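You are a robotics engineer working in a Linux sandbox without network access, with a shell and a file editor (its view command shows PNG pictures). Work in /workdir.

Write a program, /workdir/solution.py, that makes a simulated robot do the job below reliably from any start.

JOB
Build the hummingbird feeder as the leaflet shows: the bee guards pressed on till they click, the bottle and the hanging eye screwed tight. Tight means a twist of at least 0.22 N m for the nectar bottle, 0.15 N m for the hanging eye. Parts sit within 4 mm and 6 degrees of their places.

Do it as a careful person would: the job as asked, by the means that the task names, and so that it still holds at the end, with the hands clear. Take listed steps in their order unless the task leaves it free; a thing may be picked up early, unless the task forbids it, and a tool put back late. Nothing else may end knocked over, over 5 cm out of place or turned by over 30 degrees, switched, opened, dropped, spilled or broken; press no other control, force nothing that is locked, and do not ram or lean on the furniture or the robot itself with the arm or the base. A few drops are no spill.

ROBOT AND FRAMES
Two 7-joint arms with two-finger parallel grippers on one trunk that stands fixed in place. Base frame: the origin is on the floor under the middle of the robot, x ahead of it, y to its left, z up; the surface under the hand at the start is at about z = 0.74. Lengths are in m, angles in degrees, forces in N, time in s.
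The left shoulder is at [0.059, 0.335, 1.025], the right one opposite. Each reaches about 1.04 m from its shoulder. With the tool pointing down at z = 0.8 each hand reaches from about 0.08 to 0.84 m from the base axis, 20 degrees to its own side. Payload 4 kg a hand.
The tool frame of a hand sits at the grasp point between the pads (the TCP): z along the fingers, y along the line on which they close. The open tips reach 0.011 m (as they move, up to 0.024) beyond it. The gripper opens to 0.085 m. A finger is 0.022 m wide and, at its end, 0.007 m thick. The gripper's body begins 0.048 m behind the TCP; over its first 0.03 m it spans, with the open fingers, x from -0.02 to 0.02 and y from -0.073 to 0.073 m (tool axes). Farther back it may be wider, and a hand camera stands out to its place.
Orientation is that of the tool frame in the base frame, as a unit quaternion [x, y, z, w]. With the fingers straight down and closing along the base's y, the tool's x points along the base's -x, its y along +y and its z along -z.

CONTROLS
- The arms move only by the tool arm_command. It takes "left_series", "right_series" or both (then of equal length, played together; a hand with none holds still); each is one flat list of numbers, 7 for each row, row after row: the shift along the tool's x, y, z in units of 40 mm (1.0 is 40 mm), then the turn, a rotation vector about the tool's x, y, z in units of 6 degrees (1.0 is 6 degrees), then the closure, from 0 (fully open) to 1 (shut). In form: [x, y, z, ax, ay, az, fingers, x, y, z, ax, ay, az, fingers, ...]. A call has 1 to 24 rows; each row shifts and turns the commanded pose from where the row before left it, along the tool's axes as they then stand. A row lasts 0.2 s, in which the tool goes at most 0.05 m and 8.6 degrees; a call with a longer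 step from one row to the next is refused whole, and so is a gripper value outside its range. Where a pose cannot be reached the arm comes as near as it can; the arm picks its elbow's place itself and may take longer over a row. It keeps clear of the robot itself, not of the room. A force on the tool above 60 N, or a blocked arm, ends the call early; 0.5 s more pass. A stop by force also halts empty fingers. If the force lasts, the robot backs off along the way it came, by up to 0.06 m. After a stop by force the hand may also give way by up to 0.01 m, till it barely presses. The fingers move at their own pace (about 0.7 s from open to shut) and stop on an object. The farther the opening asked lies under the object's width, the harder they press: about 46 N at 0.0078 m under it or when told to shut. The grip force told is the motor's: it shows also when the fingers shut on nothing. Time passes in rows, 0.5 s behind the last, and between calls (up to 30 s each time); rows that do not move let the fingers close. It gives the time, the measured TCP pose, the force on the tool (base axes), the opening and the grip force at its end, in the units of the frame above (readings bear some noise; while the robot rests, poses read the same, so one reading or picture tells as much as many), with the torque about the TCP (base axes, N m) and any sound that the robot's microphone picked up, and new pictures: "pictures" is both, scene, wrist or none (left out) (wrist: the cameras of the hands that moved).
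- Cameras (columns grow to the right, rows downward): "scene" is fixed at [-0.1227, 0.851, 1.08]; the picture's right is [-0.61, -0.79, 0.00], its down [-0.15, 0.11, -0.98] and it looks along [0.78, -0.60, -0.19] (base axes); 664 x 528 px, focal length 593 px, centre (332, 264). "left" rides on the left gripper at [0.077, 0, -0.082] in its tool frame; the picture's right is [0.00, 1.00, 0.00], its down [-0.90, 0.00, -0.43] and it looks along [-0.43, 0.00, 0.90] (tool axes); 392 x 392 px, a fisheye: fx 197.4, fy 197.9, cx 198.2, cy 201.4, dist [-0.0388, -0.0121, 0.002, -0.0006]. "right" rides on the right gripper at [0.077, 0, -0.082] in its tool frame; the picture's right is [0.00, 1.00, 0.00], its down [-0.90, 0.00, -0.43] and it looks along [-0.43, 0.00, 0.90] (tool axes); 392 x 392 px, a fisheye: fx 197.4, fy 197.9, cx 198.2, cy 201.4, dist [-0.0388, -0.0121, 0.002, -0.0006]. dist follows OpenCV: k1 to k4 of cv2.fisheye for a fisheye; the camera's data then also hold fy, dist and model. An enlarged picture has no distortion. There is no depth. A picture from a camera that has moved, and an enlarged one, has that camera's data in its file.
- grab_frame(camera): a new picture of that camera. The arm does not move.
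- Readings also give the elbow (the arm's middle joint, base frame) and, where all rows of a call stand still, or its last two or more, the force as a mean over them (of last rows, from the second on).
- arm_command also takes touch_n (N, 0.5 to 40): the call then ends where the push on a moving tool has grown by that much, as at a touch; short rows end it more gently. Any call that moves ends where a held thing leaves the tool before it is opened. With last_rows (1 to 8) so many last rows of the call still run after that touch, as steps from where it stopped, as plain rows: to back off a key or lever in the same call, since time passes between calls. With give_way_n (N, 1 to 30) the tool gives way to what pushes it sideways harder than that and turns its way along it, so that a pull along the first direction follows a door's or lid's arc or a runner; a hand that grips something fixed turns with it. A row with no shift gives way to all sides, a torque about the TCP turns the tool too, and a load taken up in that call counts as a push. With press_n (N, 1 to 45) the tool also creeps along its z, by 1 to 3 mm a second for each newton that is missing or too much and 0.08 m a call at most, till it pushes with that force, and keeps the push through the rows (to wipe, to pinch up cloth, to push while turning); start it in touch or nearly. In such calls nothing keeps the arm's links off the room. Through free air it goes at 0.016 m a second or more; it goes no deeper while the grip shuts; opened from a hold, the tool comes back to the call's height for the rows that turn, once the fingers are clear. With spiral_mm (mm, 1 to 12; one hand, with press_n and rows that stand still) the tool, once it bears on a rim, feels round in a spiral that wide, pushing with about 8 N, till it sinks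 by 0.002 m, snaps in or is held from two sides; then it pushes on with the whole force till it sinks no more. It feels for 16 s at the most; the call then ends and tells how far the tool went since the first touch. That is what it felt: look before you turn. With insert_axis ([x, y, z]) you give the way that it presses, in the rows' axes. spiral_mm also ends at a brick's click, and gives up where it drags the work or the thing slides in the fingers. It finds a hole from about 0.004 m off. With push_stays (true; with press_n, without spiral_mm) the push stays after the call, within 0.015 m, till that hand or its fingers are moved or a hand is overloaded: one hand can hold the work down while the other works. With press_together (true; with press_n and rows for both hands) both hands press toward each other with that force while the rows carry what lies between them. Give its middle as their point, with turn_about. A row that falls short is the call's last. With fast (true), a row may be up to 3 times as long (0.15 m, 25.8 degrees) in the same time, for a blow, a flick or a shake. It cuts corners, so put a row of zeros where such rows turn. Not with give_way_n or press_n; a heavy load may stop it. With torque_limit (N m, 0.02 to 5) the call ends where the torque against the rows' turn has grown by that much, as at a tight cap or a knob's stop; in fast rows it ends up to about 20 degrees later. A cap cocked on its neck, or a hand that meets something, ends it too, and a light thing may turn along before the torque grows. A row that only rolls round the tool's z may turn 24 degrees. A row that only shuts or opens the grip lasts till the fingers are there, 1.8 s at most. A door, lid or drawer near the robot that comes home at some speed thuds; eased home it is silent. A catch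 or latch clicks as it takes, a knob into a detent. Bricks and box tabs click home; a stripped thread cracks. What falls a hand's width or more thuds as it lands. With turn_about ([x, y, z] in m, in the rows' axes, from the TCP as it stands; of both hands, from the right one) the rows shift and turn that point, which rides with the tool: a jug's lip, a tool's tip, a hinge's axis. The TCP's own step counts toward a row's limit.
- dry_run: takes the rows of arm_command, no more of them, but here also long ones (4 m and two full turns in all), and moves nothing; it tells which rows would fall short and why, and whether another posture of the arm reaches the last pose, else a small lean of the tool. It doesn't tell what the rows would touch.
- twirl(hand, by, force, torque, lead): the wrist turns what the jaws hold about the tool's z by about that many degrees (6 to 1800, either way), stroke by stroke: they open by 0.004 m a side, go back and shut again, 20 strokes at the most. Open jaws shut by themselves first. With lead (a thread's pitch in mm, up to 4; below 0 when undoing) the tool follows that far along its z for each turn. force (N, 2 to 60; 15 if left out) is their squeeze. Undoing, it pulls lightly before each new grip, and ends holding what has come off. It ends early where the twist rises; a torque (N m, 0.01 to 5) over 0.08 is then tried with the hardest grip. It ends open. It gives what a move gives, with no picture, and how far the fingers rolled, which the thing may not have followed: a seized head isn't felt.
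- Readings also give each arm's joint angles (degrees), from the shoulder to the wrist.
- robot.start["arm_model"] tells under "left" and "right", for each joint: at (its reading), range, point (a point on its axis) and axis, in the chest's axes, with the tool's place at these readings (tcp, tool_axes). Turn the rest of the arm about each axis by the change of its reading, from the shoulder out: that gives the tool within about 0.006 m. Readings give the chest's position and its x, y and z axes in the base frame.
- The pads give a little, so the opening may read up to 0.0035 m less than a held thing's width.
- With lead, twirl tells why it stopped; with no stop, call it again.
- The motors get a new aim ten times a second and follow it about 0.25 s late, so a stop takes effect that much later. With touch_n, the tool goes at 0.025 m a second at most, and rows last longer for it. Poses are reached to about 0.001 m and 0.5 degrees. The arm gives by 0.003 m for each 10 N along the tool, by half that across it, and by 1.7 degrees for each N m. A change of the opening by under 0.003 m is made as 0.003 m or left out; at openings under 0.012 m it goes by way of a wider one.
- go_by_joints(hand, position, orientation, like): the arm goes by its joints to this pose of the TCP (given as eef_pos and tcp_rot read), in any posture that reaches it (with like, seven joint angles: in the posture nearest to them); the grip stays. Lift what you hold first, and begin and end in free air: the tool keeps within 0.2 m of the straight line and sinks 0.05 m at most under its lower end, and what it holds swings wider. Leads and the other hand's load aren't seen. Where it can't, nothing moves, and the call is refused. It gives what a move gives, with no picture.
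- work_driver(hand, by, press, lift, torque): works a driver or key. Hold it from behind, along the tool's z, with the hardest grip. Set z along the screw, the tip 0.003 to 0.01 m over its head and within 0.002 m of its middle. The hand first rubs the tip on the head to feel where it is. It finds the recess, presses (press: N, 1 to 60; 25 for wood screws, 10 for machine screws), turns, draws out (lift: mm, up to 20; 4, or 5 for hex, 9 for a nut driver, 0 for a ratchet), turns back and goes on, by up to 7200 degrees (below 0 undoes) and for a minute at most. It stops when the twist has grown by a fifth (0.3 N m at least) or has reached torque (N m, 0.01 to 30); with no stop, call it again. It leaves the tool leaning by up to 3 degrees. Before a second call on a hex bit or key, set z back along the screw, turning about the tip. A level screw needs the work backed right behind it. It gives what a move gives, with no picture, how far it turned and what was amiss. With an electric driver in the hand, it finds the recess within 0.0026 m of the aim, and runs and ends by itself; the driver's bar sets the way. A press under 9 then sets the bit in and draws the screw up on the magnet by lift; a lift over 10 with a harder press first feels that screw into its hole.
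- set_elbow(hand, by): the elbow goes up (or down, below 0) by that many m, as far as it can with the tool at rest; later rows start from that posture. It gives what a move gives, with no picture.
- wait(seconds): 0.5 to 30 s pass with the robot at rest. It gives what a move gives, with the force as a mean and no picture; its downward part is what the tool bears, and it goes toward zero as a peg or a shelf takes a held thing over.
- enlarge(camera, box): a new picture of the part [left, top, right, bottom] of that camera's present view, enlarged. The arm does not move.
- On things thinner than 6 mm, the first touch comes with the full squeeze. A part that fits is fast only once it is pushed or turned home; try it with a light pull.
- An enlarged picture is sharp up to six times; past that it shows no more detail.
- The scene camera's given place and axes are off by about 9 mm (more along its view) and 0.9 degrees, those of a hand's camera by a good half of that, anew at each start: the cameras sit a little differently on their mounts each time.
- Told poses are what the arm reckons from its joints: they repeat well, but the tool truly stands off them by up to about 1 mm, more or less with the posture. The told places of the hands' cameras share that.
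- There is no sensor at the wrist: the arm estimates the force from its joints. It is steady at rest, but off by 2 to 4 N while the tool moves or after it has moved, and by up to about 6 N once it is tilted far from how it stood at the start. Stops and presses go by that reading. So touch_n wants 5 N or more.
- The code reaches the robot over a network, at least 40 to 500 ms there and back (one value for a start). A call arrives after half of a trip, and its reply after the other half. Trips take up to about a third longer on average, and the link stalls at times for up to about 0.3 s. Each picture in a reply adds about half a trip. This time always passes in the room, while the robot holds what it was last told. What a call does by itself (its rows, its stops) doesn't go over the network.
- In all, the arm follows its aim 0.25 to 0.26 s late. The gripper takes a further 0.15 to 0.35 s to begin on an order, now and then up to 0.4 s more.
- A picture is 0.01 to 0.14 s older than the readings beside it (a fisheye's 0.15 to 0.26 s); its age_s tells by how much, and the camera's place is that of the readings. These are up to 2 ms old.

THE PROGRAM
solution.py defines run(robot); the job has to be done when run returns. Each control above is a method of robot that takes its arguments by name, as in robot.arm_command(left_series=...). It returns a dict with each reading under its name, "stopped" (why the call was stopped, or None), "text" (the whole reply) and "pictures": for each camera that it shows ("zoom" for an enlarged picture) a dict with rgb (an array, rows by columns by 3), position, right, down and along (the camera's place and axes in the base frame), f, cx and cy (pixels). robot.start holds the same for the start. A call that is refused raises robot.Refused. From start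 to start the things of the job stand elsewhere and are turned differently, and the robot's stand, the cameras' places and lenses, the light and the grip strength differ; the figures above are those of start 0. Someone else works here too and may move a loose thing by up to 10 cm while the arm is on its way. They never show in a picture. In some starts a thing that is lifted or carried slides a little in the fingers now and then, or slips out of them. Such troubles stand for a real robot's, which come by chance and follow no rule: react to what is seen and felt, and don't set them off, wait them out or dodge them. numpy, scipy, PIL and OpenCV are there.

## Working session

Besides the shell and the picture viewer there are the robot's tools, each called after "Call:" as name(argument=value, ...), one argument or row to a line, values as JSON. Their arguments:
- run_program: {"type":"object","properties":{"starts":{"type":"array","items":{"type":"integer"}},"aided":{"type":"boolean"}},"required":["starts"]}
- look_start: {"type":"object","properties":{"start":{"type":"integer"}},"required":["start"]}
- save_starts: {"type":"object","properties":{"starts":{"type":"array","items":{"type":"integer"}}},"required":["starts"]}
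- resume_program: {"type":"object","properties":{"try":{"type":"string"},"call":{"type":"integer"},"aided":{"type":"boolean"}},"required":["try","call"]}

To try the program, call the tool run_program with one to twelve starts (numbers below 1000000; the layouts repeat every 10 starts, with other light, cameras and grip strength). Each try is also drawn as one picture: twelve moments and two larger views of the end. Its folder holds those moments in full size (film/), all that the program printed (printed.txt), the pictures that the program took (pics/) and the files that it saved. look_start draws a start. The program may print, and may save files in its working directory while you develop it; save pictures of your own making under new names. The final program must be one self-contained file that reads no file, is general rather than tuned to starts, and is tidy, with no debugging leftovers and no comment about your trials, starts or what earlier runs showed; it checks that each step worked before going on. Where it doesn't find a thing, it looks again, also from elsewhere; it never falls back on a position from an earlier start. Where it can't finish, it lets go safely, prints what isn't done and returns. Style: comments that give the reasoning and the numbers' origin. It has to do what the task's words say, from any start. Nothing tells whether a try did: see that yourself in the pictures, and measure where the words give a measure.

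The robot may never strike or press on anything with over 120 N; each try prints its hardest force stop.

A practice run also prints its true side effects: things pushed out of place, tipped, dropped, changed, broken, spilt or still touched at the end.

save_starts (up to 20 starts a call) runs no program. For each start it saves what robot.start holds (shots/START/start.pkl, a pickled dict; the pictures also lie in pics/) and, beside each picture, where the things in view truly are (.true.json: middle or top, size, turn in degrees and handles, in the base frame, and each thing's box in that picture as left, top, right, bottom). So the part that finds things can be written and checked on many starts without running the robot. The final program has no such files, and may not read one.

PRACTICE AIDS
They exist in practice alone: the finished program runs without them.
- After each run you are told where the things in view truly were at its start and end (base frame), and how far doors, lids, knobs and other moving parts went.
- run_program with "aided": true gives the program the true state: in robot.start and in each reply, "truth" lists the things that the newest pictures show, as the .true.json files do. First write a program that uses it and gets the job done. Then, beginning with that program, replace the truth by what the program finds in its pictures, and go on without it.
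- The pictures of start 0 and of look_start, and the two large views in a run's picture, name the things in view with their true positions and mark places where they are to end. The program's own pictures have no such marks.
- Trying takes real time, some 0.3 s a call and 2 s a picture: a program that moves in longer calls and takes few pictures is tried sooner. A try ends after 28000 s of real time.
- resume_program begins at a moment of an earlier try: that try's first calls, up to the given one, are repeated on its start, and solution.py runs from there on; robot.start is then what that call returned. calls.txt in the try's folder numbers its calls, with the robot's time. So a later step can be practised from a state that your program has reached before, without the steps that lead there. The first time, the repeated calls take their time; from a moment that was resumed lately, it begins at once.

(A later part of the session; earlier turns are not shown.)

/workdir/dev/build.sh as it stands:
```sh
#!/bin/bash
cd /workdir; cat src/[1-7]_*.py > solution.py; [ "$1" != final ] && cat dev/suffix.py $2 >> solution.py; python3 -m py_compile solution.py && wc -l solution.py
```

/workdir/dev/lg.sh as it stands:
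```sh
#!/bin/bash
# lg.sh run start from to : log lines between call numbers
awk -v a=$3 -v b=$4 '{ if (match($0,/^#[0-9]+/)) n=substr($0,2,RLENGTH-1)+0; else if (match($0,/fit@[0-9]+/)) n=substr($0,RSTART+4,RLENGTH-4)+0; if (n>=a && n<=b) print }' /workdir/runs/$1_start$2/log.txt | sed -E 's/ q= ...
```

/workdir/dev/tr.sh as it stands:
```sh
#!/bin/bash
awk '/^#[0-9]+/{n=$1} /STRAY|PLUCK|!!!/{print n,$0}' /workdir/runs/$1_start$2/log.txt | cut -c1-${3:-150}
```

View /tmp/m1.png

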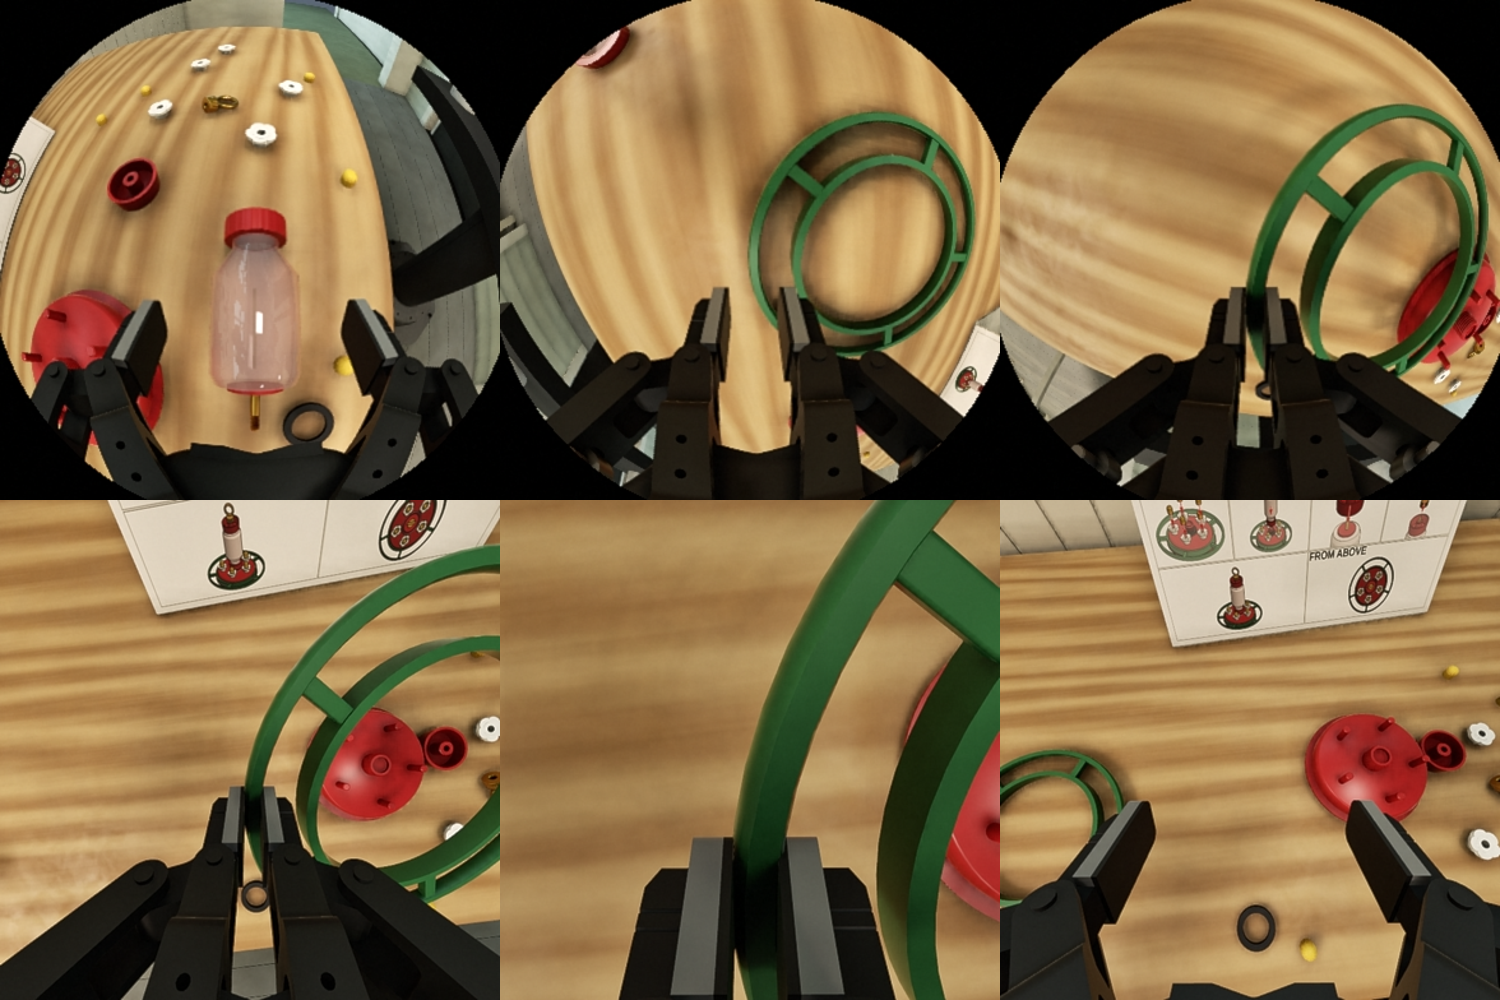

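```bash
cd /workdir; grep -n -v "^#" runs/025_start125/log.txt | grep -v "calibrate" | grep -n "PARTS\|!!!\|plan\|===\|STRAY\|PLUCK" | cut -c1-220 | sed -n '1,200p' | awk 'NR<4 || NR>40' | head -60
```

```text
3:68:   PARTS 16 flo(538,188) flo(506,281) gas(534,350) gua(799,123) moa(544,-152) gua(726,-125) gua(674,-14) gua(602,-92) flo(575,73) eye(833,-111/105) gua(507,-300) flo(683,-282) flo(569,-253) bot(695,95/90) rin(704,53
4:69:=== fit_ring after call 51 at 82 s
5:70:   plan l perch ring at 704,536,746 style=(0, 0, 1) side=-63 cost=0.65 -> seat 687,283,748
109:328:!!! [482] bee guard: a part that is in the way cannot be moved
110:331:   PARTS 17 moa(544,-152) gua(674,-14) eye(833,-111/105) bot(695,95/90) bot(657,35/90)
111:332:=== fit_guard after call 323 at 490 s
113:336:   PLUCK None
114:337:!!! [495] bee guard: a part that is in the way cannot be moved
115:340:   PARTS 17 moa(544,-152) gua(674,-14) eye(833,-111/105) bot(695,95/90) bot(657,35/90)
116:341:=== fit_guard after call 335 at 503 s
118:345:   PLUCK None
119:346:!!! [509] bee guard: a part that is in the way cannot be moved
120:349:   PARTS 17 moa(544,-152) gua(674,-14) eye(833,-111/105) bot(695,95/90) bot(657,35/90)
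121:350:=== fit_guard after call 347 at 517 s
123:354:   PLUCK None
124:355:!!! [523] bee guard: a part that is in the way cannot be moved
125:358:   PARTS 17 moa(544,-152) gua(674,-14) eye(833,-111/105) bot(695,95/90) bot(657,35/90)
126:359:=== fit_guard after call 359 at 530 s
128:363:   PLUCK None
129:364:!!! [538] bee guard: a part that is in the way cannot be moved
130:367:   PARTS 17 moa(544,-152) gua(674,-14) eye(833,-111/105) bot(695,95/90) bot(657,35/90)
131:368:=== fit_guard after call 371 at 545 s
136:375:   PLUCK None
137:376:!!! [550] bee guard: a part that is in the way cannot be moved
138:379:   PARTS 17 moa(544,-152) gua(674,-14) eye(833,-111/105) bot(695,95/90) bot(657,35/90)
139:380:=== fit_guard after call 383 at 558 s
141:384:   PLUCK None
142:385:!!! [564] bee guard: a part that is in the way cannot be moved
143:388:   PARTS 17 moa(544,-152) gua(674,-14) eye(833,-111/105) bot(695,95/90) bot(657,35/90)
144:389:=== fit_guard after call 395 at 573 s
146:393:   PLUCK None
147:394:!!! [579] bee guard: a part that is in the way cannot be moved
148:397:   PARTS 17 moa(544,-152) gua(674,-14) eye(833,-111/105) bot(695,95/90) bot(657,35/90)
149:398:=== fit_guard after call 407 at 587 s
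151:402:   PLUCK None
152:403:!!! [594] bee guard: a part that is in the way cannot be moved
153:406:   PARTS 17 moa(544,-152) gua(674,-14) eye(833,-111/105) bot(695,95/90) bot(657,35/90)
154:407:=== fit_guard after call 419 at 601 s
156:411:   PLUCK None
157:412:!!! [607] bee guard: a part that is in the way cannot be moved
158:415:   PARTS 17 moa(544,-152) gua(674,-14) eye(833,-111/105) bot(695,95/90) bot(657,35/90)
159:416:=== fit_guard after call 431 at 614 s
161:420:   PLUCK None
162:421:!!! [619] bee guard: a part that is in the way cannot be moved
163:424:   PARTS 17 moa(544,-152) gua(674,-14) eye(833,-111/105) bot(695,95/90) bot(657,35/90)
164:426:!!! [633] Not done: bee guard, nectar bottle, ant moat, hanging eye
```

View /workdir/runs/025_start125/film.png

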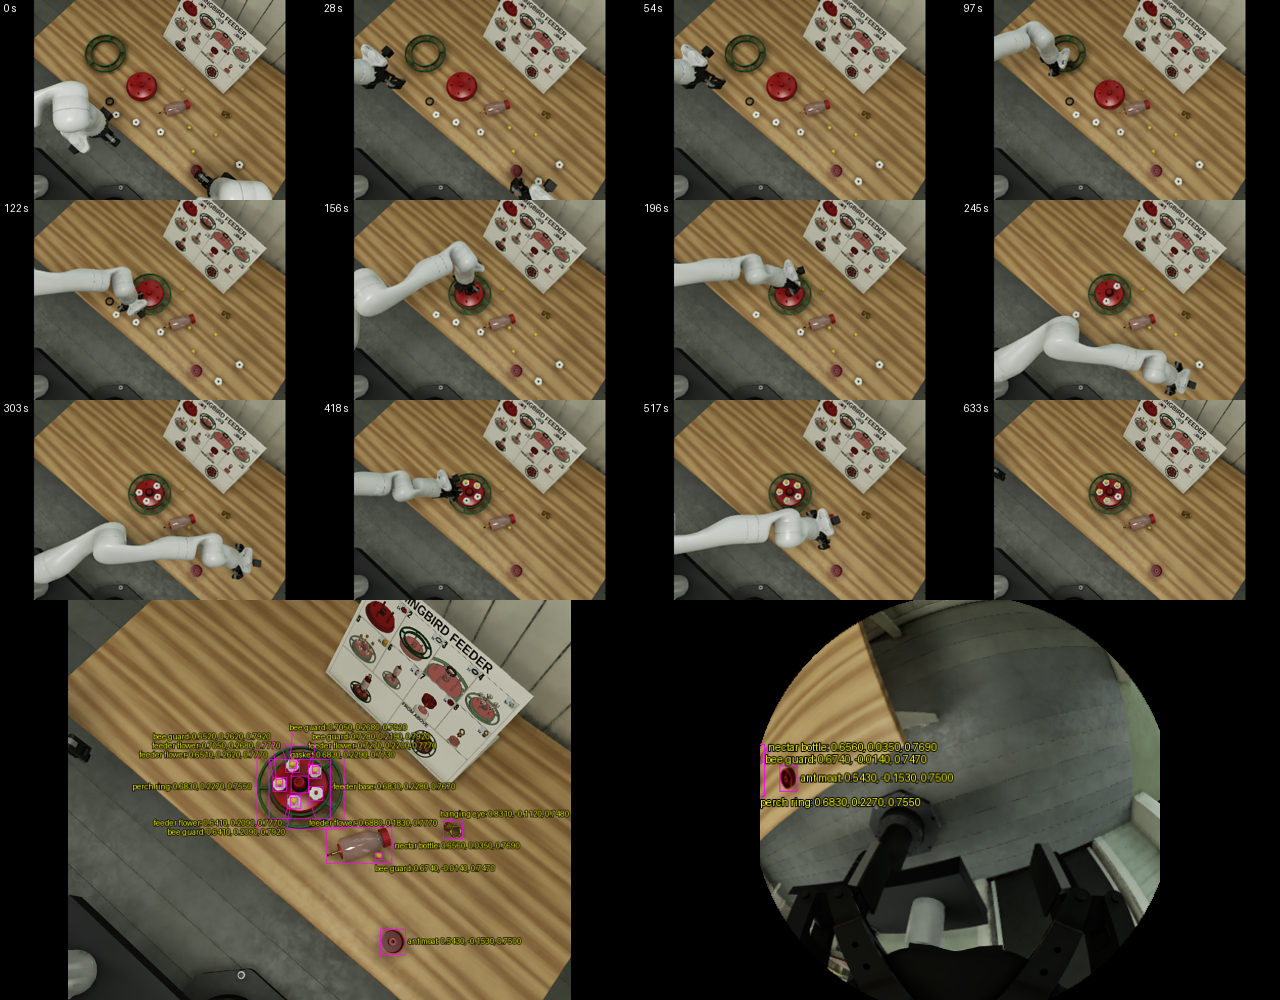

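```bash
cd /workdir; dev/lg.sh 025 125 50 80 200; echo; dev/lg.sh 025 125 305 335 200
```

```text
#50 [82] begin>survey>calibrate>go>glide l n=6 p=484.2,250.6,908.1 yaw=73 tilt=-0.1 F=0.6,0.5,0.4 Tz=-0.15 w=85.3 gf=0  
   fit@51 calibrate FLOWER s=0.92 n=159 c=534.2,189.1,742.3 lean=0 yaw=-47.9 moved=-6.7,-3.9,-4.7
   fit@51 calibrate FLOWER s=0.94 n=155 c=534.3,189.0,742.1 lean=0 yaw=-48.0 moved=0.0,-0.1,-0.1
   fit@51 calibrate FLOWER s=0.94 n=155 c=537.6,188.0,747.0 lean=0 yaw=-47.9 moved=0.1,0.0,0.0
   fit@51 calibrate FLOWER s=0.94 n=156 c=537.6,188.0,747.0 lean=0 yaw=-47.9 moved=0.1,0.0,0.0
   fit@51 calibrate FLOWER s=0.94 n=155 c=537.6,188.0,747.0 lean=0 yaw=-47.9 moved=0.1,0.0,0.0
   MOUNT left 1.29,4.40,-4.52,0.22,-0.31,-0.00 gains 1.01,1.05,1.05
   PARTS 16 flo(538,188) flo(506,281) gas(534,350) gua(799,123) moa(544,-152) gua(726,-125) gua(674,-14) gua(602,-92) flo(575,73) eye(833,-111/105) gua(507,-300) flo(683,-282) flo(569,-253) bot(695,95
=== fit_ring after call 51 at 82 s
   plan l perch ring at 704,536,746 style=(0, 0, 1) side=-63 cost=0.65 -> seat 687,283,748
#53 [92] take>GO l n=21 p=615.5,492.8,829.0 yaw=-63 tilt=-0.3 F=1.5,-1.0,1.0 Tz=0.01 w=22.0 gf=0  
   fit@55 identify RING s=0.90 n=311 c=702.8,535.4,746.5 lean=0 yaw=26.4 moved=-1.3,-1.0,0.0 fish
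   plan l perch ring at 703,535,746 style=(0, 0, 1) side=-64 cost=0.25 -> seat 687,283,748
#56 [97] take>pick_up>close>feel l n=13 p=615.2,491.6,767.5 yaw=-64 tilt=-0.4 F=0.1,-1.4,1.3 Tz=0.10 w=22.0 gf=0  
#57 [99] take>pick_up>close>grip l n=1 p=615.0,491.8,767.7 yaw=-64 tilt=0.1 F=0.2,-1.1,1.3 Tz=0.05 w=7.5 gf=32  
#59 [103] line_up>GO l n=12 p=639.1,197.1,830.2 yaw=-30 tilt=0.3 F=0.2,-0.3,-1.3 Tz=-0.09 w=7.5 gf=32  
   fit@60 locate BASE s=0.23 n=115 c=693.1,278.0,767.0 lean=0 yaw=-40.5 moved=6.5,-4.9,0.0 fish
#62 [106] line_up>track>go>glide l n=7 p=653.9,286.1,959.8 yaw=-4 tilt=24.7 F=0.3,-0.2,-0.7 Tz=-0.15 w=7.5 gf=31  
   fit@63 locate BASE s=0.81 n=114 c=679.9,228.5,767.0 lean=0 yaw=-11.9 moved=-6.7,-54.5,0.0
   fit@64 locate BASE s=0.78 n=254 c=679.7,228.1,767.0 lean=0 yaw=-11.9 moved=-0.2,-0.4,0.0
#66 [113] line_up>GO l n=17 p=584.0,249.0,829.0 yaw=-102 tilt=-0.1 F=0.0,-1.5,-1.0 Tz=0.07 w=7.5 gf=32  
   fit@67 locate BASE s=0.81 n=113 c=678.5,226.7,767.0 lean=0 yaw=-12.1 moved=-1.2,-1.4,0.0 fish
   fit@68 line_up RING s=0.86 n=324 c=680.6,229.4,806.9 lean=0 yaw=-11.0 moved=0.8,0.1,-0.6 fish
   fit@69 line_up POSTS s=0.75 n=48 c=679.3,227.3,792.0 lean=0 yaw=-12.3 moved=0.8,0.6,0.0 fish
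#70 [117] insert>glide l n=4 p=582.6,248.9,802.4 yaw=-103 tilt=-0.3 F=1.9,-1.3,-0.9 Tz=-0.01 w=7.5 gf=32  
#71 [118] insert>glide l n=2 p=583.3,249.8,801.6 yaw=-103 tilt=-0.3 F=1.8,-1.1,-0.6 Tz=0.04 w=7.5 gf=32  
#72 [120] insert>glide l n=2 p=582.8,249.1,798.6 yaw=-103 tilt=-0.3 F=1.7,-0.9,0.4 Tz=-0.07 w=7.5 gf=32  
#73 [122] insert>feel l n=8 p=583.6,248.4,775.0 yaw=-103 tilt=-0.3 F=0.7,-1.6,0.0 Tz=0.12 w=7.5 gf=32 TOUCH 
#74 [124] let_go>relax l n=1 p=583.6,248.6,775.1 yaw=-103 tilt=-0.3 F=0.9,-1.6,-0.7 Tz=0.11 w=7.5 gf=32  
#75 [125] let_go>grip l n=1 p=584.1,247.7,775.0 yaw=-103 tilt=-0.3 F=1.3,-1.5,0.1 Tz=0.04 w=20.5 gf=0  
#76 [126] let_go>glide l n=2 p=583.8,248.0,815.9 yaw=-103 tilt=-0.3 F=0.0,-0.9,1.4 Tz=-0.01 w=20.5 gf=0  
#78 [131] travel>go>glide l n=15 p=646.5,232.6,878.5 yaw=-10 tilt=24.6 F=0.6,-2.6,1.6 Tz=0.01 w=20.5 gf=0  
   fit@79 locate RING s=1.00 n=488 c=680.3,226.5,754.5 lean=0 yaw=-12.4 moved=1.8,-0.2,0.0
   fit@80 fit_ring RING s=1.00 n=522 c=680.3,226.4,754.5 lean=0 yaw=-12.4 moved=-0.1,-0.1,0.0
   fit@80 fit_ring POSTS s=0.94 n=81 c=679.5,227.9,792.0 lean=0 yaw=-11.9 moved=-0.8,1.3,0.0
=== fit_gasket after call 80 at 131 s
   plan l gasket at 534,350,743 style=(0, 0, 0) side=0 cost=0.65 -> seat 680,228,770

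   fit@306 identify GUARD s=0.91 n=108 c=674.4,-14.3,747.5 lean=0 yaw=0.0 moved=0.0,-0.4,0.0
   PLUCK None
!!! [468] bee guard: a part that is in the way cannot be moved
#308 [474] recover>overlook>GO l n=8 p=635.5,32.4,932.7 yaw=-69 tilt=25.0 F=0.0,0.3,1.5 Tz=0.10 w=85.3 gf=0  
#309 [476] recover>overlook>grip l n=1 p=635.5,32.3,932.9 yaw=-69 tilt=25.0 F=0.0,0.3,1.5 Tz=0.10 w=85.3 gf=0  
   PARTS 17 moa(544,-152) gua(674,-14) eye(833,-111/105) bot(695,95/90) bot(657,35/90)
=== fit_guard after call 311 at 476 s
#313 [480] overlook>GO l n=8 p=646.3,1.9,940.2 yaw=-30 tilt=24.8 F=1.4,-0.3,2.2 Tz=0.00 w=85.3 gf=0  
#314 [482] overlook>grip l n=1 p=646.3,1.9,940.2 yaw=-30 tilt=24.8 F=1.6,-0.4,2.3 Tz=0.00 w=85.3 gf=0  
   fit@318 identify GUARD s=0.91 n=108 c=674.2,-14.3,747.5 lean=0 yaw=0.0 moved=-0.2,0.0,0.0
   PLUCK None
!!! [482] bee guard: a part that is in the way cannot be moved
#320 [488] recover>overlook>GO l n=5 p=562.7,49.2,908.9 yaw=-30 tilt=45.2 F=1.5,-0.7,1.8 Tz=-0.01 w=85.3 gf=0  
#321 [490] recover>overlook>grip l n=1 p=562.9,49.2,908.9 yaw=-30 tilt=45.2 F=1.5,-0.7,1.8 Tz=-0.02 w=85.3 gf=0  
   PARTS 17 moa(544,-152) gua(674,-14) eye(833,-111/105) bot(695,95/90) bot(657,35/90)
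=== fit_guard after call 323 at 490 s
#325 [494] overlook>GO l n=3 p=590.6,33.5,917.9 yaw=-30 tilt=45.2 F=-0.6,-2.5,1.2 Tz=0.33 w=85.3 gf=0  
#326 [495] overlook>grip l n=1 p=590.4,33.6,917.9 yaw=-30 tilt=45.2 F=-0.5,-2.4,1.0 Tz=0.33 w=85.3 gf=0  
   fit@330 identify GUARD s=0.75 n=118 c=674.3,-14.4,747.5 lean=0 yaw=0.0 moved=0.0,-0.2,0.0
   PLUCK None
!!! [495] bee guard: a part that is in the way cannot be moved
#332 [502] recover>overlook>GO l n=9 p=558.6,27.4,931.9 yaw=10 tilt=25.0 F=-0.3,-1.8,0.4 Tz=-0.04 w=85.3 gf=0  
#333 [503] recover>overlook>grip l n=1 p=558.8,27.5,932.1 yaw=10 tilt=25.0 F=-0.4,-1.9,0.4 Tz=-0.04 w=85.3 gf=0  
   PARTS 17 moa(544,-152) gua(674,-14) eye(833,-111/105) bot(695,95/90) bot(657,35/90)
=== fit_guard after call 335 at 503 s
```

```bash
cd /workdir; for n in 121 122 123 124 126 127 128 129; do echo "== $n"; dev/tr.sh 025 $n; done; grep -h "line_up RING" runs/0*/log.txt | awk '{print $3,$4,$7}' | sort | uniq -c | sort -k4 | awk '{print $4}' | sort | uniq -c; grep -h "fit_ring.*line_up>travel" runs/02*/log.txt | grep -o "w=[0-9.]* gf=[0-9]*" | sort | uniq -c | tr '\n' ';'
```

```text
== 121
#596 !!! [826] The feeder is built.
== 122
#584 !!! [809] The feeder is built.
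== 123
#88 !!! [125] perch ring: the fingers met something on their way to the perch ring
#228 !!! [298] flower: the flower is not where it was seen
#679 !!! [935] The feeder is built.
== 124
#600 !!! [810] The feeder is built.
== 126
#65 !!! [80] feeder base: the left camera could not be checked
#272 !!! [329] flower: stopped in row 6 (right hand): the held thing left the tool; the commanded pose is now the measured one
#599 !!! [783] hanging eye: stopped in row 7 (left hand): the held thing left the tool; the commanded pose is now the measured one
#627 !!! [819] hanging eye: stopped in row 5 (left hand): the held thing left the tool; the commanded pose is now the measured one
#747 !!! [999] The feeder is built.
== 127
#342 !!! [412] bee guard: the fingers missed the bee guard
#514 !!! [655] hanging eye: stopped in row 7 (left hand): the held thing left the tool; the commanded pose is now the measured one
#672 !!! [900] The feeder is built.
== 128
#411 !!! [551] nectar bottle: the left hand fell short
#647 !!! [950] The feeder is built.
== 129
#57 !!! [77] perch ring: the fingers met something on their way to the perch ring
#584 !!! [792] The feeder is built.
     11 lean=0
     14 lean=1
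      1 lean=5
      3 w=15.2 gf=0;      2 w=15.3 gf=0;      1 w=15.7 gf=0;      1 w=16.4 gf=0;      1 w=18.8 gf=0;      3 w=19.1 gf=0;     12 w=19.2 gf=0;      1 w=19.3 gf=0;      2 w=19.4 gf=0;      3 w=19.6 gf=0;      1 w=20.0 gf=0;      1 w=20.4 gf=0;      1 w=44.4 gf=0;      2 w=44.7 gf=0;      1 w=5.9 gf=48;      1 w=7.0 gf=49;      1 w=7.2 gf=48;      1 w=7.4 gf=34;      2 w=7.5 gf=32;      2 w=7.5 gf=39;      1 w=7.5 gf=40;      1 w=7.5 gf=41;      1 w=7.5 gf=42;      1 w=7.5 gf=43;      2 w=7.6 gf=35;      2 w=7.6 gf=36;      1 w=7.6 gf=37;      2 w=7.6 gf=39;      1 w=7.6 gf=40;      1 w=7.6 gf=41;      1 w=7.6 gf=43;      1 w=7.6 gf=44;      1 w=7.6 gf=45;      1 w=7.6 gf=49;      1 w=7.6 gf=50;      1 w=7.7 gf=32;      1 w=7.7 gf=33;      1 w=7.7 gf=40;      1 w=7.7 gf=41;      1 w=7.7 gf=44;      1 w=7.7 gf=48;      1 w=7.8 gf=39;      2 w=79.7 gf=0;      1 w=8.6 gf=34;      1 w=85.0 gf=0;     12 w=85.1 gf=0;      2 w=85.2 gf=0;     11 w=85.3 gf=0;
```

```bash
cd /workdir; dev/lg.sh 025 123 82 100 200; echo; dev/lg.sh 025 129 52 70 200; echo; dev/lg.sh 025 123 222 236 200
```

```text
#83 [119] take>GO l n=11 p=678.8,410.1,827.3 yaw=46 tilt=0.2 F=-0.8,-0.8,-1.0 Tz=-0.03 w=22.0 gf=0  
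   fit@85 identify RING s=0.88 n=333 c=606.3,479.0,746.5 lean=0 yaw=-8.6 moved=-1.8,0.1,0.0 fish
   plan l perch ring at 606,479,746 style=(0, 0, 1) side=45 cost=0.25 -> seat 748,216,748
#86 [121] take>pick_up>close>GO l n=2 p=675.3,410.2,827.7 yaw=46 tilt=0.3 F=-0.5,0.4,-0.9 Tz=-0.03 w=22.0 gf=0  
#87 [124] take>pick_up>close>feel l n=13 p=675.2,409.8,778.0 yaw=45 tilt=-0.2 F=-1.7,0.4,1.3 Tz=0.10 w=22.0 gf=0 TOUCH 
#88 [125] take>pick_up>close>feel l n=3 p=675.7,409.7,778.0 yaw=45 tilt=-0.2 F=-2.0,0.6,1.2 Tz=0.13 w=22.0 gf=0 TOUCH 
!!! [125] perch ring: the fingers met something on their way to the perch ring
#89 [126] recover>free>let_go>relax l n=1 p=675.2,409.9,778.1 yaw=45 tilt=-0.4 F=-0.5,-1.0,1.4 Tz=0.02 w=22.0 gf=0  
#90 [127] recover>free>let_go>grip l n=1 p=675.3,409.9,778.1 yaw=45 tilt=-0.4 F=-0.2,-0.9,1.5 Tz=0.01 w=22.0 gf=0  
#91 [128] recover>free>let_go>glide l n=2 p=675.2,410.0,817.9 yaw=45 tilt=-0.4 F=-1.2,-0.4,-0.8 Tz=0.02 w=22.0 gf=0  
#93 [130] recover>overlook>GO l n=6 p=653.8,386.3,932.3 yaw=47 tilt=24.8 F=-1.0,-0.2,-0.1 Tz=0.05 w=22.0 gf=0  
#94 [132] recover>overlook>grip l n=1 p=653.9,386.4,932.2 yaw=47 tilt=24.8 F=-1.0,-0.1,-0.1 Tz=0.05 w=85.1 gf=0  
   PARTS 17 gua(477,326) flo(563,268) gas(595,-25) moa(563,90) gua(731,-156) eye(674,-126/105) gua(531,-105) flo(636,100) bot(535,5) flo(798,-203) flo(741,-105) gua(607,-186) gua(602,-254) flo(519,-28
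=== fit_ring after call 96 at 132 s
   plan l perch ring at 605,410,746 style=(0, 0, 1) side=46 cost=0.72 -> seat 748,216,748
#98 [135] take>GO l n=6 p=675.5,341.9,827.9 yaw=46 tilt=-0.1 F=0.2,-0.5,0.1 Tz=0.18 w=21.7 gf=0  
   fit@100 identify RING s=0.86 n=333 c=604.0,409.6,746.5 lean=0 yaw=-8.6 moved=-1.4,-0.3,0.0 fish
   plan l perch ring at 604,410,746 style=(0, 0, 1) side=45 cost=0.26 -> seat 748,216,748

#53 [72] take>GO l n=19 p=663.9,396.5,826.4 yaw=-57 tilt=-0.4 F=0.3,-1.1,-0.6 Tz=-0.08 w=21.6 gf=0  
   fit@55 identify RING s=0.87 n=322 c=743.7,449.4,746.5 lean=0 yaw=33.2 moved=-0.8,-1.8,0.0 fish
   plan l perch ring at 744,449,746 style=(0, 0, 1) side=-57 cost=0.25 -> seat 691,203,748
#56 [76] take>pick_up>close>feel l n=13 p=662.6,396.0,778.1 yaw=-57 tilt=-0.0 F=1.2,-1.4,-0.7 Tz=0.15 w=21.6 gf=0 TOUCH 
#57 [77] take>pick_up>close>feel l n=3 p=662.3,395.8,778.0 yaw=-57 tilt=-0.0 F=0.4,-1.6,-0.2 Tz=0.19 w=21.6 gf=0 TOUCH 
!!! [77] perch ring: the fingers met something on their way to the perch ring
#58 [78] recover>free>let_go>relax l n=1 p=662.5,395.9,778.1 yaw=-57 tilt=-0.0 F=0.7,-1.5,-0.6 Tz=0.19 w=21.6 gf=0  
#59 [79] recover>free>let_go>grip l n=1 p=662.5,395.9,778.1 yaw=-57 tilt=-0.0 F=0.7,-1.5,-0.7 Tz=0.18 w=21.6 gf=0  
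#60 [80] recover>free>let_go>glide l n=2 p=662.0,395.7,818.6 yaw=-57 tilt=0.1 F=-0.6,-1.4,-1.0 Tz=0.00 w=21.6 gf=0  
#62 [83] recover>overlook>GO l n=11 p=630.1,392.8,931.9 yaw=6 tilt=24.9 F=0.0,0.1,0.6 Tz=-0.09 w=21.6 gf=0  
#63 [85] recover>overlook>grip l n=1 p=630.3,392.8,931.8 yaw=6 tilt=24.9 F=0.0,0.1,0.7 Tz=-0.10 w=84.8 gf=0  
   fit@64 locate BASE s=0.86 n=100 c=692.7,202.3,767.0 lean=0 yaw=-35.5 moved=1.3,-0.3,0.0 fish
   PARTS 16 gas(530,447) moa(530,204) flo(525,116) gua(827,155) gua(665,-92) gua(590,48) gua(578,2) gua(567,87) eye(508,-38/105) flo(569,-73) bot(726,45/90) flo(850,2) flo(697,-203) flo(570,-307) rin(
=== fit_ring after call 66 at 85 s
   plan l nectar bottle at 726,45,769 style=(35, 0, 1) side=18 cost=3.93 -> table 595,635,740
#68 [91] make_room>relocate>take>GO l n=11 p=715.4,42.8,832.7 yaw=18 tilt=34.9 F=0.0,-0.5,0.2 Tz=0.10 w=80.0 gf=0  
   fit@70 confirm BOTTLE s=0.61 n=328 c=727.4,40.1,769.0 lean=90 yaw=-159.4 moved=-0.1,-2.1,0.0
   fit@70 identify BOTTLE s=0.61 n=328 c=727.4,40.1,769.0 lean=90 yaw=-159.4 moved=141.3,20.5,0.0
   fit@70 identify CAP s=0.13 n=86 c=723.4,42.0,855.0 lean=0 yaw=0.0 moved=-4.7,-3.9,0.0
   plan l nectar bottle at 727,40,769 style=(35, 0, 1) side=21 cost=3.47 -> table 595,635,740

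#222 [292] let_go>relax l n=1 p=650.6,253.2,798.8 yaw=-20 tilt=27.8 F=-0.8,-1.8,0.2 Tz=0.41 w=30.4 gf=19  
#223 [293] let_go>grip l n=1 p=650.6,253.2,798.8 yaw=-20 tilt=27.8 F=-0.6,-1.7,-0.1 Tz=0.41 w=37.6 gf=0  
#224 [294] let_go>glide l n=2 p=651.0,253.6,839.0 yaw=-20 tilt=27.9 F=-0.7,-1.5,-0.4 Tz=0.20 w=37.6 gf=0  
   fit@225 locate RING s=0.96 n=409 c=691.8,220.7,754.5 lean=0 yaw=-145.2 moved=-0.4,-0.5,0.0
   fit@226 check FLOWER s=0.79 n=225 c=656.4,250.7,777.0 lean=0 yaw=-1.8 moved=0.5,0.6,0.0
=== fit_flower after call 226 at 294 s
   plan l flower at 452,215,747 style=(10, 0, 1) side=-69 cost=0.85 -> seat 708,265,770
#228 [298] take>GO l n=10 p=449.8,218.0,829.3 yaw=-69 tilt=10.1 F=0.3,-0.8,0.6 Tz=0.20 w=44.5 gf=0  
   fit@230 identify FLOWER s=0.13 n=204 c=445.8,216.4,747.0 lean=0 yaw=30.2 moved=-5.9,1.8,0.0
   fit@230 identify FLOWER s=0.13 n=194 c=445.8,222.3,747.0 lean=180 yaw=179.4 moved=-6.0,7.7,0.0
   fit@230 identify FLOWER s=0.12 n=183 c=450.9,211.6,752.0 lean=60 yaw=-131.8 moved=8.7,3.2,0.0
!!! [298] flower: the flower is not where it was seen
#232 [303] recover>overlook>GO l n=15 p=483.2,231.5,931.5 yaw=23 tilt=4.9 F=-0.9,-1.1,-2.0 Tz=-0.04 w=44.5 gf=0  
#233 [304] recover>overlook>grip l n=1 p=482.8,231.6,932.2 yaw=23 tilt=4.9 F=-1.4,-1.3,-2.7 Tz=-0.10 w=84.7 gf=0  
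   PARTS 16 gua(477,326) moa(563,90) gua(731,-156) eye(674,-126/105) gua(531,-105) flo(636,100) bot(538,7) flo(798,-203) flo(741,-105) gua(607,-186) gua(602,-254)
=== fit_flower after call 235 at 304 s
   plan l flower at 636,100,747 style=(28, 0, 0) side=-114 cost=1.18 -> seat 738,221,770
```

```bash
cd /workdir; dev/lg.sh 025 126 30 66 170 | grep -v "^#.*glide"; echo; dev/lg.sh 025 127 335 352 200; echo; dev/lg.sh 025 128 402 425 260
```

```text
#32 [44] begin>survey>GO l n=9 p=499.4,139.7,1040.2 yaw=-0 tilt=25.0 F=-1.0,0.6,-2.9 Tz=-0.04 w=85.2 gf=0  
#38 begin>survey>calibrate>look enlarge cpu=1.7
   fit@38 calibrate FLOWER s=0.23 n=61 c=450.0,-13.9,745.0 lean=0 yaw=81.9 moved=-5.3,-10.0,-2.0
   fit@41 calibrate FLOWER s=0.14 n=162 c=446.5,-6.1,737.3 lean=0 yaw=34.0 moved=-8.8,-2.2,-9.7
   fit@44 calibrate FLOWER s=0.11 n=159 c=442.5,14.4,740.2 lean=0 yaw=33.6 moved=-12.9,18.4,-6.8
   fit@48 calibrate FLOWER s=0.18 n=163 c=446.0,-7.2,751.7 lean=0 yaw=35.3 moved=-9.3,-3.2,4.7
   fit@51 calibrate FLOWER s=0.14 n=185 c=443.2,9.8,782.2 lean=0 yaw=58.7 moved=-12.1,13.8,35.2
   fit@53 calibrate GASKET s=0.97 n=49 c=542.6,291.6,732.3 lean=0 yaw=-1.4 moved=-6.0,-1.1,-10.7 fish
   fit@56 calibrate GASKET s=0.96 n=270 c=555.2,279.5,738.8 lean=0 yaw=-1.0 moved=6.7,-13.2,-4.2
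   fit@59 calibrate GASKET s=0.00 n=266 c=548.5,292.7,743.0 lean=0 yaw=0.0 moved=0.0,0.0,0.0
   fit@63 calibrate GASKET s=0.05 n=242 c=563.4,271.6,744.5 lean=0 yaw=-4.4 moved=14.8,-21.1,1.5
   fit@66 calibrate GASKET s=0.06 n=266 c=559.5,273.7,749.1 lean=0 yaw=-9.2 moved=10.9,-18.9,6.1
!!! [80] feeder base: the left camera could not be checked
   PARTS 21 bot(530,-28/90) gua(652,-21) gua(559,-137) flo(530,-209) eye(743,-79/105) flo(917,-196) flo(759,-175) gua(697,-228) gua(651,-233) flo(621,-379) flo(549,-308) 

#335 [402] let_go>grip l n=1 p=636.0,191.1,814.1 yaw=-40 tilt=29.1 F=1.2,0.9,0.6 Tz=0.17 w=24.5 gf=0  
#336 [403] let_go>glide l n=2 p=635.4,190.9,854.0 yaw=-40 tilt=29.1 F=1.1,0.9,1.6 Tz=0.05 w=24.5 gf=0  
=== fit_guard after call 336 at 403 s
   plan l bee guard at 720,-78,747 style=(36, 0, 0) side=0 cost=0.80 -> seat 647,132,784
#338 [406] take>GO l n=9 p=713.1,-78.2,830.1 yaw=0 tilt=36.1 F=0.9,-0.4,0.6 Tz=0.11 w=30.3 gf=0  
   fit@340 identify GUARD s=0.92 n=162 c=719.2,-78.7,747.5 lean=0 yaw=0.0 moved=-1.1,-0.6,0.0
   plan l bee guard at 719,-79,747 style=(36, 0, 0) side=0 cost=0.40 -> seat 647,132,784
#341 [410] take>pick_up>close>feel l n=13 p=710.7,-78.0,769.0 yaw=-0 tilt=35.7 F=2.0,1.9,0.4 Tz=0.07 w=30.3 gf=0  
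#342 [412] take>pick_up>close>grip l n=1 p=710.7,-77.8,769.1 yaw=-0 tilt=35.7 F=2.0,1.9,0.4 Tz=0.06 w=0.0 gf=29  
!!! [412] bee guard: the fingers missed the bee guard
#343 [412] recover>free>let_go>relax l n=1 p=709.9,-76.5,768.9 yaw=-0 tilt=35.7 F=0.7,0.4,-0.9 Tz=0.17 w=0.0 gf=30  
#344 [414] recover>free>let_go>grip l n=1 p=710.0,-76.5,769.1 yaw=-0 tilt=35.3 F=1.0,0.6,-1.3 Tz=0.10 w=29.9 gf=0  
#345 [416] recover>free>let_go>glide l n=2 p=710.0,-76.8,808.3 yaw=-0 tilt=35.3 F=1.6,1.1,-0.6 Tz=0.12 w=29.9 gf=0  
#347 [418] recover>overlook>GO l n=6 p=614.3,-90.1,909.1 yaw=8 tilt=45.4 F=1.2,0.9,0.4 Tz=0.08 w=29.9 gf=0  
#348 [419] recover>overlook>grip l n=1 p=614.8,-90.7,909.0 yaw=8 tilt=45.4 F=1.0,1.9,-1.8 Tz=-0.04 w=85.3 gf=0  
   PARTS 16 moa(659,-100) eye(718,-1/105) gua(655,-201) bot(763,-289/90) gua(757,-118)
=== fit_guard after call 350 at 419 s
   plan l bee guard at 757,-118,747 style=(36, 0, 0) side=-30 cost=0.90 -> seat 700,121,784
#352 [424] take>GO l n=9 p=751.6,-115.7,829.6 yaw=-30 tilt=36.0 F=0.8,1.0,-0.9 Tz=0.16 w=29.6 gf=0  

#402 [531] let_go>glide l n=2 p=707.3,148.1,852.9 yaw=13 tilt=29.1 F=0.0,-0.4,1.6 Tz=-0.11 w=25.4 gf=0  
=== fit_bottle after call 402 at 531 s
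   plan l nectar bottle at 752,-2,769 style=(57, 0, 1) side=-42 cost=1.88 -> table 655,455,740
#404 [536] take>GO l n=12 p=743.6,4.4,831.8 yaw=-42 tilt=57.4 F=0.7,0.2,0.1 Tz=-0.11 w=79.6 gf=0  
   fit@406 confirm BOTTLE s=0.70 n=149 c=751.1,-4.1,769.0 lean=90 yaw=138.7 moved=-0.4,-1.6,0.0 fish
   fit@406 identify BOTTLE s=0.70 n=149 c=751.1,-4.1,769.0 lean=90 yaw=138.7 moved=126.4,-49.7,0.0 fish
   fit@406 identify CAP s=0.04 n=50 c=755.3,-14.8,855.0 lean=0 yaw=0.0 moved=9.7,-17.8,0.0 fish
   plan l nectar bottle at 751,-4,769 style=(57, 0, 1) side=-41 cost=1.48 -> table 655,455,740
#407 [540] take>pick_up>close>feel l n=13 p=745.0,2.0,772.9 yaw=-41 tilt=57.0 F=0.8,0.3,0.9 Tz=-0.10 w=79.6 gf=0  
#408 [542] take>pick_up>close>grip l n=1 p=744.2,2.4,772.6 yaw=-41 tilt=56.9 F=0.9,0.1,0.6 Tz=-0.04 w=58.1 gf=34  
#410 [548] set_down>GO l n=24 p=697.8,241.1,899.9 yaw=33 tilt=0.6 F=-0.7,1.0,-0.4 Tz=-0.03 w=58.1 gf=34  
#411 [551] set_down>GO l n=21 p=684.3,311.4,876.9 yaw=49 tilt=-20.1 F=-1.8,1.2,0.7 Tz=-0.02 w=58.1 gf=34  ['left hand out of reach, approached as far as the arm can: row 7 (row 7: joint 7 at its end (1 is at the should']
!!! [551] nectar bottle: the left hand fell short
#413 [556] recover>free>set_down>GO l n=24 p=654.4,450.4,850.8 yaw=-100 tilt=-42.2 F=-1.5,-0.8,-1.0 Tz=-0.14 w=58.1 gf=34  
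#414 [558] recover>free>set_down>GO l n=2 p=653.5,450.3,839.1 yaw=-100 tilt=-42.1 F=-1.3,-1.3,-1.1 Tz=-0.24 w=58.1 gf=33  
#415 [560] recover>free>set_down>feel l n=5 p=654.0,450.4,823.0 yaw=-100 tilt=-42.0 F=-0.9,-1.4,0.2 Tz=-0.05 w=58.1 gf=33 TOUCH 
#416 [561] recover>free>set_down>let_go>relax l n=1 p=654.1,450.3,823.0 yaw=-100 tilt=-42.0 F=-1.1,-1.4,0.1 Tz=-0.06 w=58.1 gf=34  
#417 [562] recover>free>set_down>let_go>grip l n=1 p=654.1,450.4,823.0 yaw=-100 tilt=-42.0 F=-0.7,-1.3,-0.1 Tz=-0.05 w=79.6 gf=0  
#418 [564] recover>free>set_down>let_go>glide l n=3 p=645.2,402.3,877.7 yaw=-100 tilt=-42.0 F=-1.3,-0.6,-0.2 Tz=-0.25 w=79.6 gf=0  
#420 [570] recover>overlook>GO l n=21 p=657.8,293.3,932.3 yaw=38 tilt=24.9 F=-1.0,-0.7,0.0 Tz=-0.01 w=79.6 gf=0  
#421 [572] recover>overlook>grip l n=1 p=657.8,293.3,932.3 yaw=38 tilt=24.9 F=-1.0,-0.7,-0.1 Tz=-0.01 w=85.0 gf=0  
   fit@422 locate RING s=0.93 n=535 c=691.6,188.3,754.5 lean=0 yaw=-60.7 moved=1.3,-1.0,0.0
   PARTS 16 moa(585,-165) eye(691,-163/105) bot(657,465)
=== fit_bottle after call 424 at 572 s
   plan l nectar bottle at 657,465,812 style=(0, 0, 0) side=-60 cost=0.98 -> seat 693,187,776
```

```bash
cd /workdir; cat dev/mkres.py; cat dev/b_res.py; cat dev/t_state.py | head -30; grep "PARTS" runs/025_start126/log.txt | cut -c1-420 | head -3;  grep "PARTS" runs/025_start129/log.txt | cut -c1-420 | head -3
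```

```text
"""mkres.py body.py run:start:n ... : solution.py that restores the saved state (first at or after call n) that matches and runs body(job)."""
import sys,glob,base64,zlib,subprocess,re
import pickle,numpy as np
body=sys.argv[1]
AM={h:{k:np.array(v).tolist() for k,v in m.items()} for h,m in pickle.load(open(sorted(glob.glob('/workdir/shots/*/start.pkl'))[0],'rb'))['arm_model'].items() if h in ('left','right')}
blobs=[]
for a in sys.argv[2:]:
    run,start,n=a.split(':')
    f=[f for f in sorted(glob.glob(f'/workdir/runs/{run}_start{start}/state_*.pkl')) if int(f.split('state_')[1][:4])>=int(n)][0]
    n=int(f.split('state_')[1][:4])
    clock=float(re.search(rf'after call {n} at (\d+) s',open(f'/workdir/runs/{run}_start{start}/log.txt').read()).group(1))
    blobs.append((clock,base64.b64encode(zlib.compress(open(f,'rb').read())).decode()))
    print(f'try {run}_start{start} call {n} clock {clock}')
open('/tmp/extra.py','w').write(f'''
import base64 as _b64, zlib as _zl
def _resume(robot):
    class Proxy:
        def __getattr__(s, k): return getattr(robot, k)
    px = Proxy(); px.start = dict(robot.wait(seconds=0.5)); px.start['arm_model'] = {AM!r}
    ALL = [(c, _pickle.loads(_zl.decompress(_b64.b64decode(b)))) for c, b in {blobs!r}]
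    S = min(ALL, key=lambda e: sum(np.linalg.norm(e[1]['arms'][h][2][0] - px.start[h + '_eef_pos']) for h in ('left', 'right')) + 1e-5 * abs(e[0] - px.start['clock']))[1]
    px.start['pictures'] = {{n: robot.grab_frame(camera=n)['pictures'][n] for n in ('left', 'right')}}
    j = Job(px); R = j.room; K = {{k.name: k for k in KINDS}}; P = lambda x: None if x is None else Pose(*x)
    R.parts = [Part(K[n], P(p), sh, P(se), w, d) for n, p, sh, se, w, d in S['parts']]
    sh = R.wood.shape
    R.wood, R.paper = (np.unpackbits(S[k])[:sh[0] * sh[1]].reshape(sh) > 0 for k in ('wood', 'paper'))
    class V:
        smooth = np.zeros((4, 4, 3))
        def project(s, p): return np.zeros(p.shape[:-1] + (2,))
        def sees(s, p): return np.zeros(p.shape[:-1], bool)
        def tint(s, c): return np.zeros((4, 4))
    R.chart(V())
    for a in (j.left, j.right): a.mount, a.asked, a.goal = S['arms'][a.name][0], S['arms'][a.name][1], P(S['arms'][a.name][2])
    for a in (j.left, j.right): a.gains = (list(S['arms'][a.name]) + [np.ones(3)])[3]
    j.plan.doubt, j.plan.home = S.get('doubt', 1), S.get('home')
    _S['n'] = 3
    return j
{open(body).read()}
def run(robot):
    try:
        body(_resume(robot))
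    except Exception:
        _say(_tb.format_exc()); raise
    finally:
        _REC.flush()
''')
subprocess.run(['/workdir/dev/build.sh','x','/tmp/extra.py'])
class _Stop(BaseException): pass
def body(job):
    R = job.room
    R.parts = [p for p in R.parts if p.seat is not None or p.kind is RING_KIND or R.off_feeder(p.points) >= 0.003]
    job.PATIENCE = 6
    order = [RING_KIND, GASKET_KIND, FLOWER_KIND, GUARD_KIND, BOTTLE_KIND, MOAT_KIND, EYE_KIND]
    names = ['fit_ring', 'fit_gasket', 'fit_flower', 'fit_guard', 'fit_bottle', 'fit_moat', 'fit_eye']
    k = next(i for i, kind in enumerate(order) if R.wants(kind))
    def stop(): raise _Stop
    for n in names[k + 1:]: setattr(job, n, stop)
    try:
        print('undone', [x.name for x in job.build()])
    except _Stop:
        print('KIND DONE')
import sys;sys.path.insert(0,'/workdir/dev')
from st import *
j=load_state(sys.argv[1],int(sys.argv[2]),int(sys.argv[3]));R=j.room;P=j.plan
kind={'eye':EYE_KIND,'bottle':BOTTLE_KIND,'moat':MOAT_KIND}[sys.argv[4]];p=R.one(kind);out=''
for _ in range(6):
    t0=time.process_time();g=P.next_move([p]);dt=time.process_time()-t0
    if g is None: out+=f' FAIL({dt:.1f}s)';break
    out+=f' | {g.arm.name[0]} t{g.style[0]} b{g.style[1]} c{g.cost:.1f} ({dt:.1f}s)'
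    if g.seat is not None: break
    lean=min(kind.leans,key=lambda l:abs(l-g.goal.lean));yaw=azimuth(g.goal.axis) if lean else g.goal.yaw
    p.pose=kind.shape.resting(g.goal(kind.shape.middle),TABLE,lean,yaw);out+=f' -> {p.middle[:2].round(2)} {lean} az{yaw:.0f}'
print(out)
   PARTS 21 bot(530,-28/90) gua(652,-21) gua(559,-137) flo(530,-209) eye(743,-79/105) flo(917,-196) flo(759,-175) gua(697,-228) gua(651,-233) flo(621,-379) flo(549,-308) bas(673,148) rin(706,510) moa(539,65) gua(694,33) gua(658,-2) gua(563,-122) eye(752,-60/105) flo(930,-179) flo(769,-159) flo(455,-4)
   PARTS 16 gas(586,237) bot(527,-40/90) moa(537,54) gua(693,22) gua(658,-14) gua(562,-135) eye(752,-72/105) flo(933,-193) flo(770,-172) flo(534,-209) gua(707,-229) gua(660,-234) flo(627,-386) flo(553,-311) rin(704,500)
   PARTS 16 bot(527,-40/90) moa(537,54) gua(655,-115) gua(658,-14) gua(562,-135) eye(752,-72/105) flo(933,-193) gua(707,-229) gua(660,-234) flo(652,-265)
   PARTS 16 gas(530,447) moa(530,204) flo(525,116) gua(827,155) gua(665,-92) gua(590,48) gua(578,2) gua(567,87) eye(508,-38/105) flo(569,-73) bot(726,45/90) flo(850,2) flo(697,-203) flo(570,-307) rin(745,451)
   PARTS 16 gas(530,447) moa(530,204) flo(525,116) gua(827,155) gua(665,-92) gua(590,48) gua(578,2) gua(567,87) eye(508,-38/105) flo(569,-73) bot(726,45/90) flo(850,2) flo(697,-203) flo(570,-307) rin(716,397)
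```

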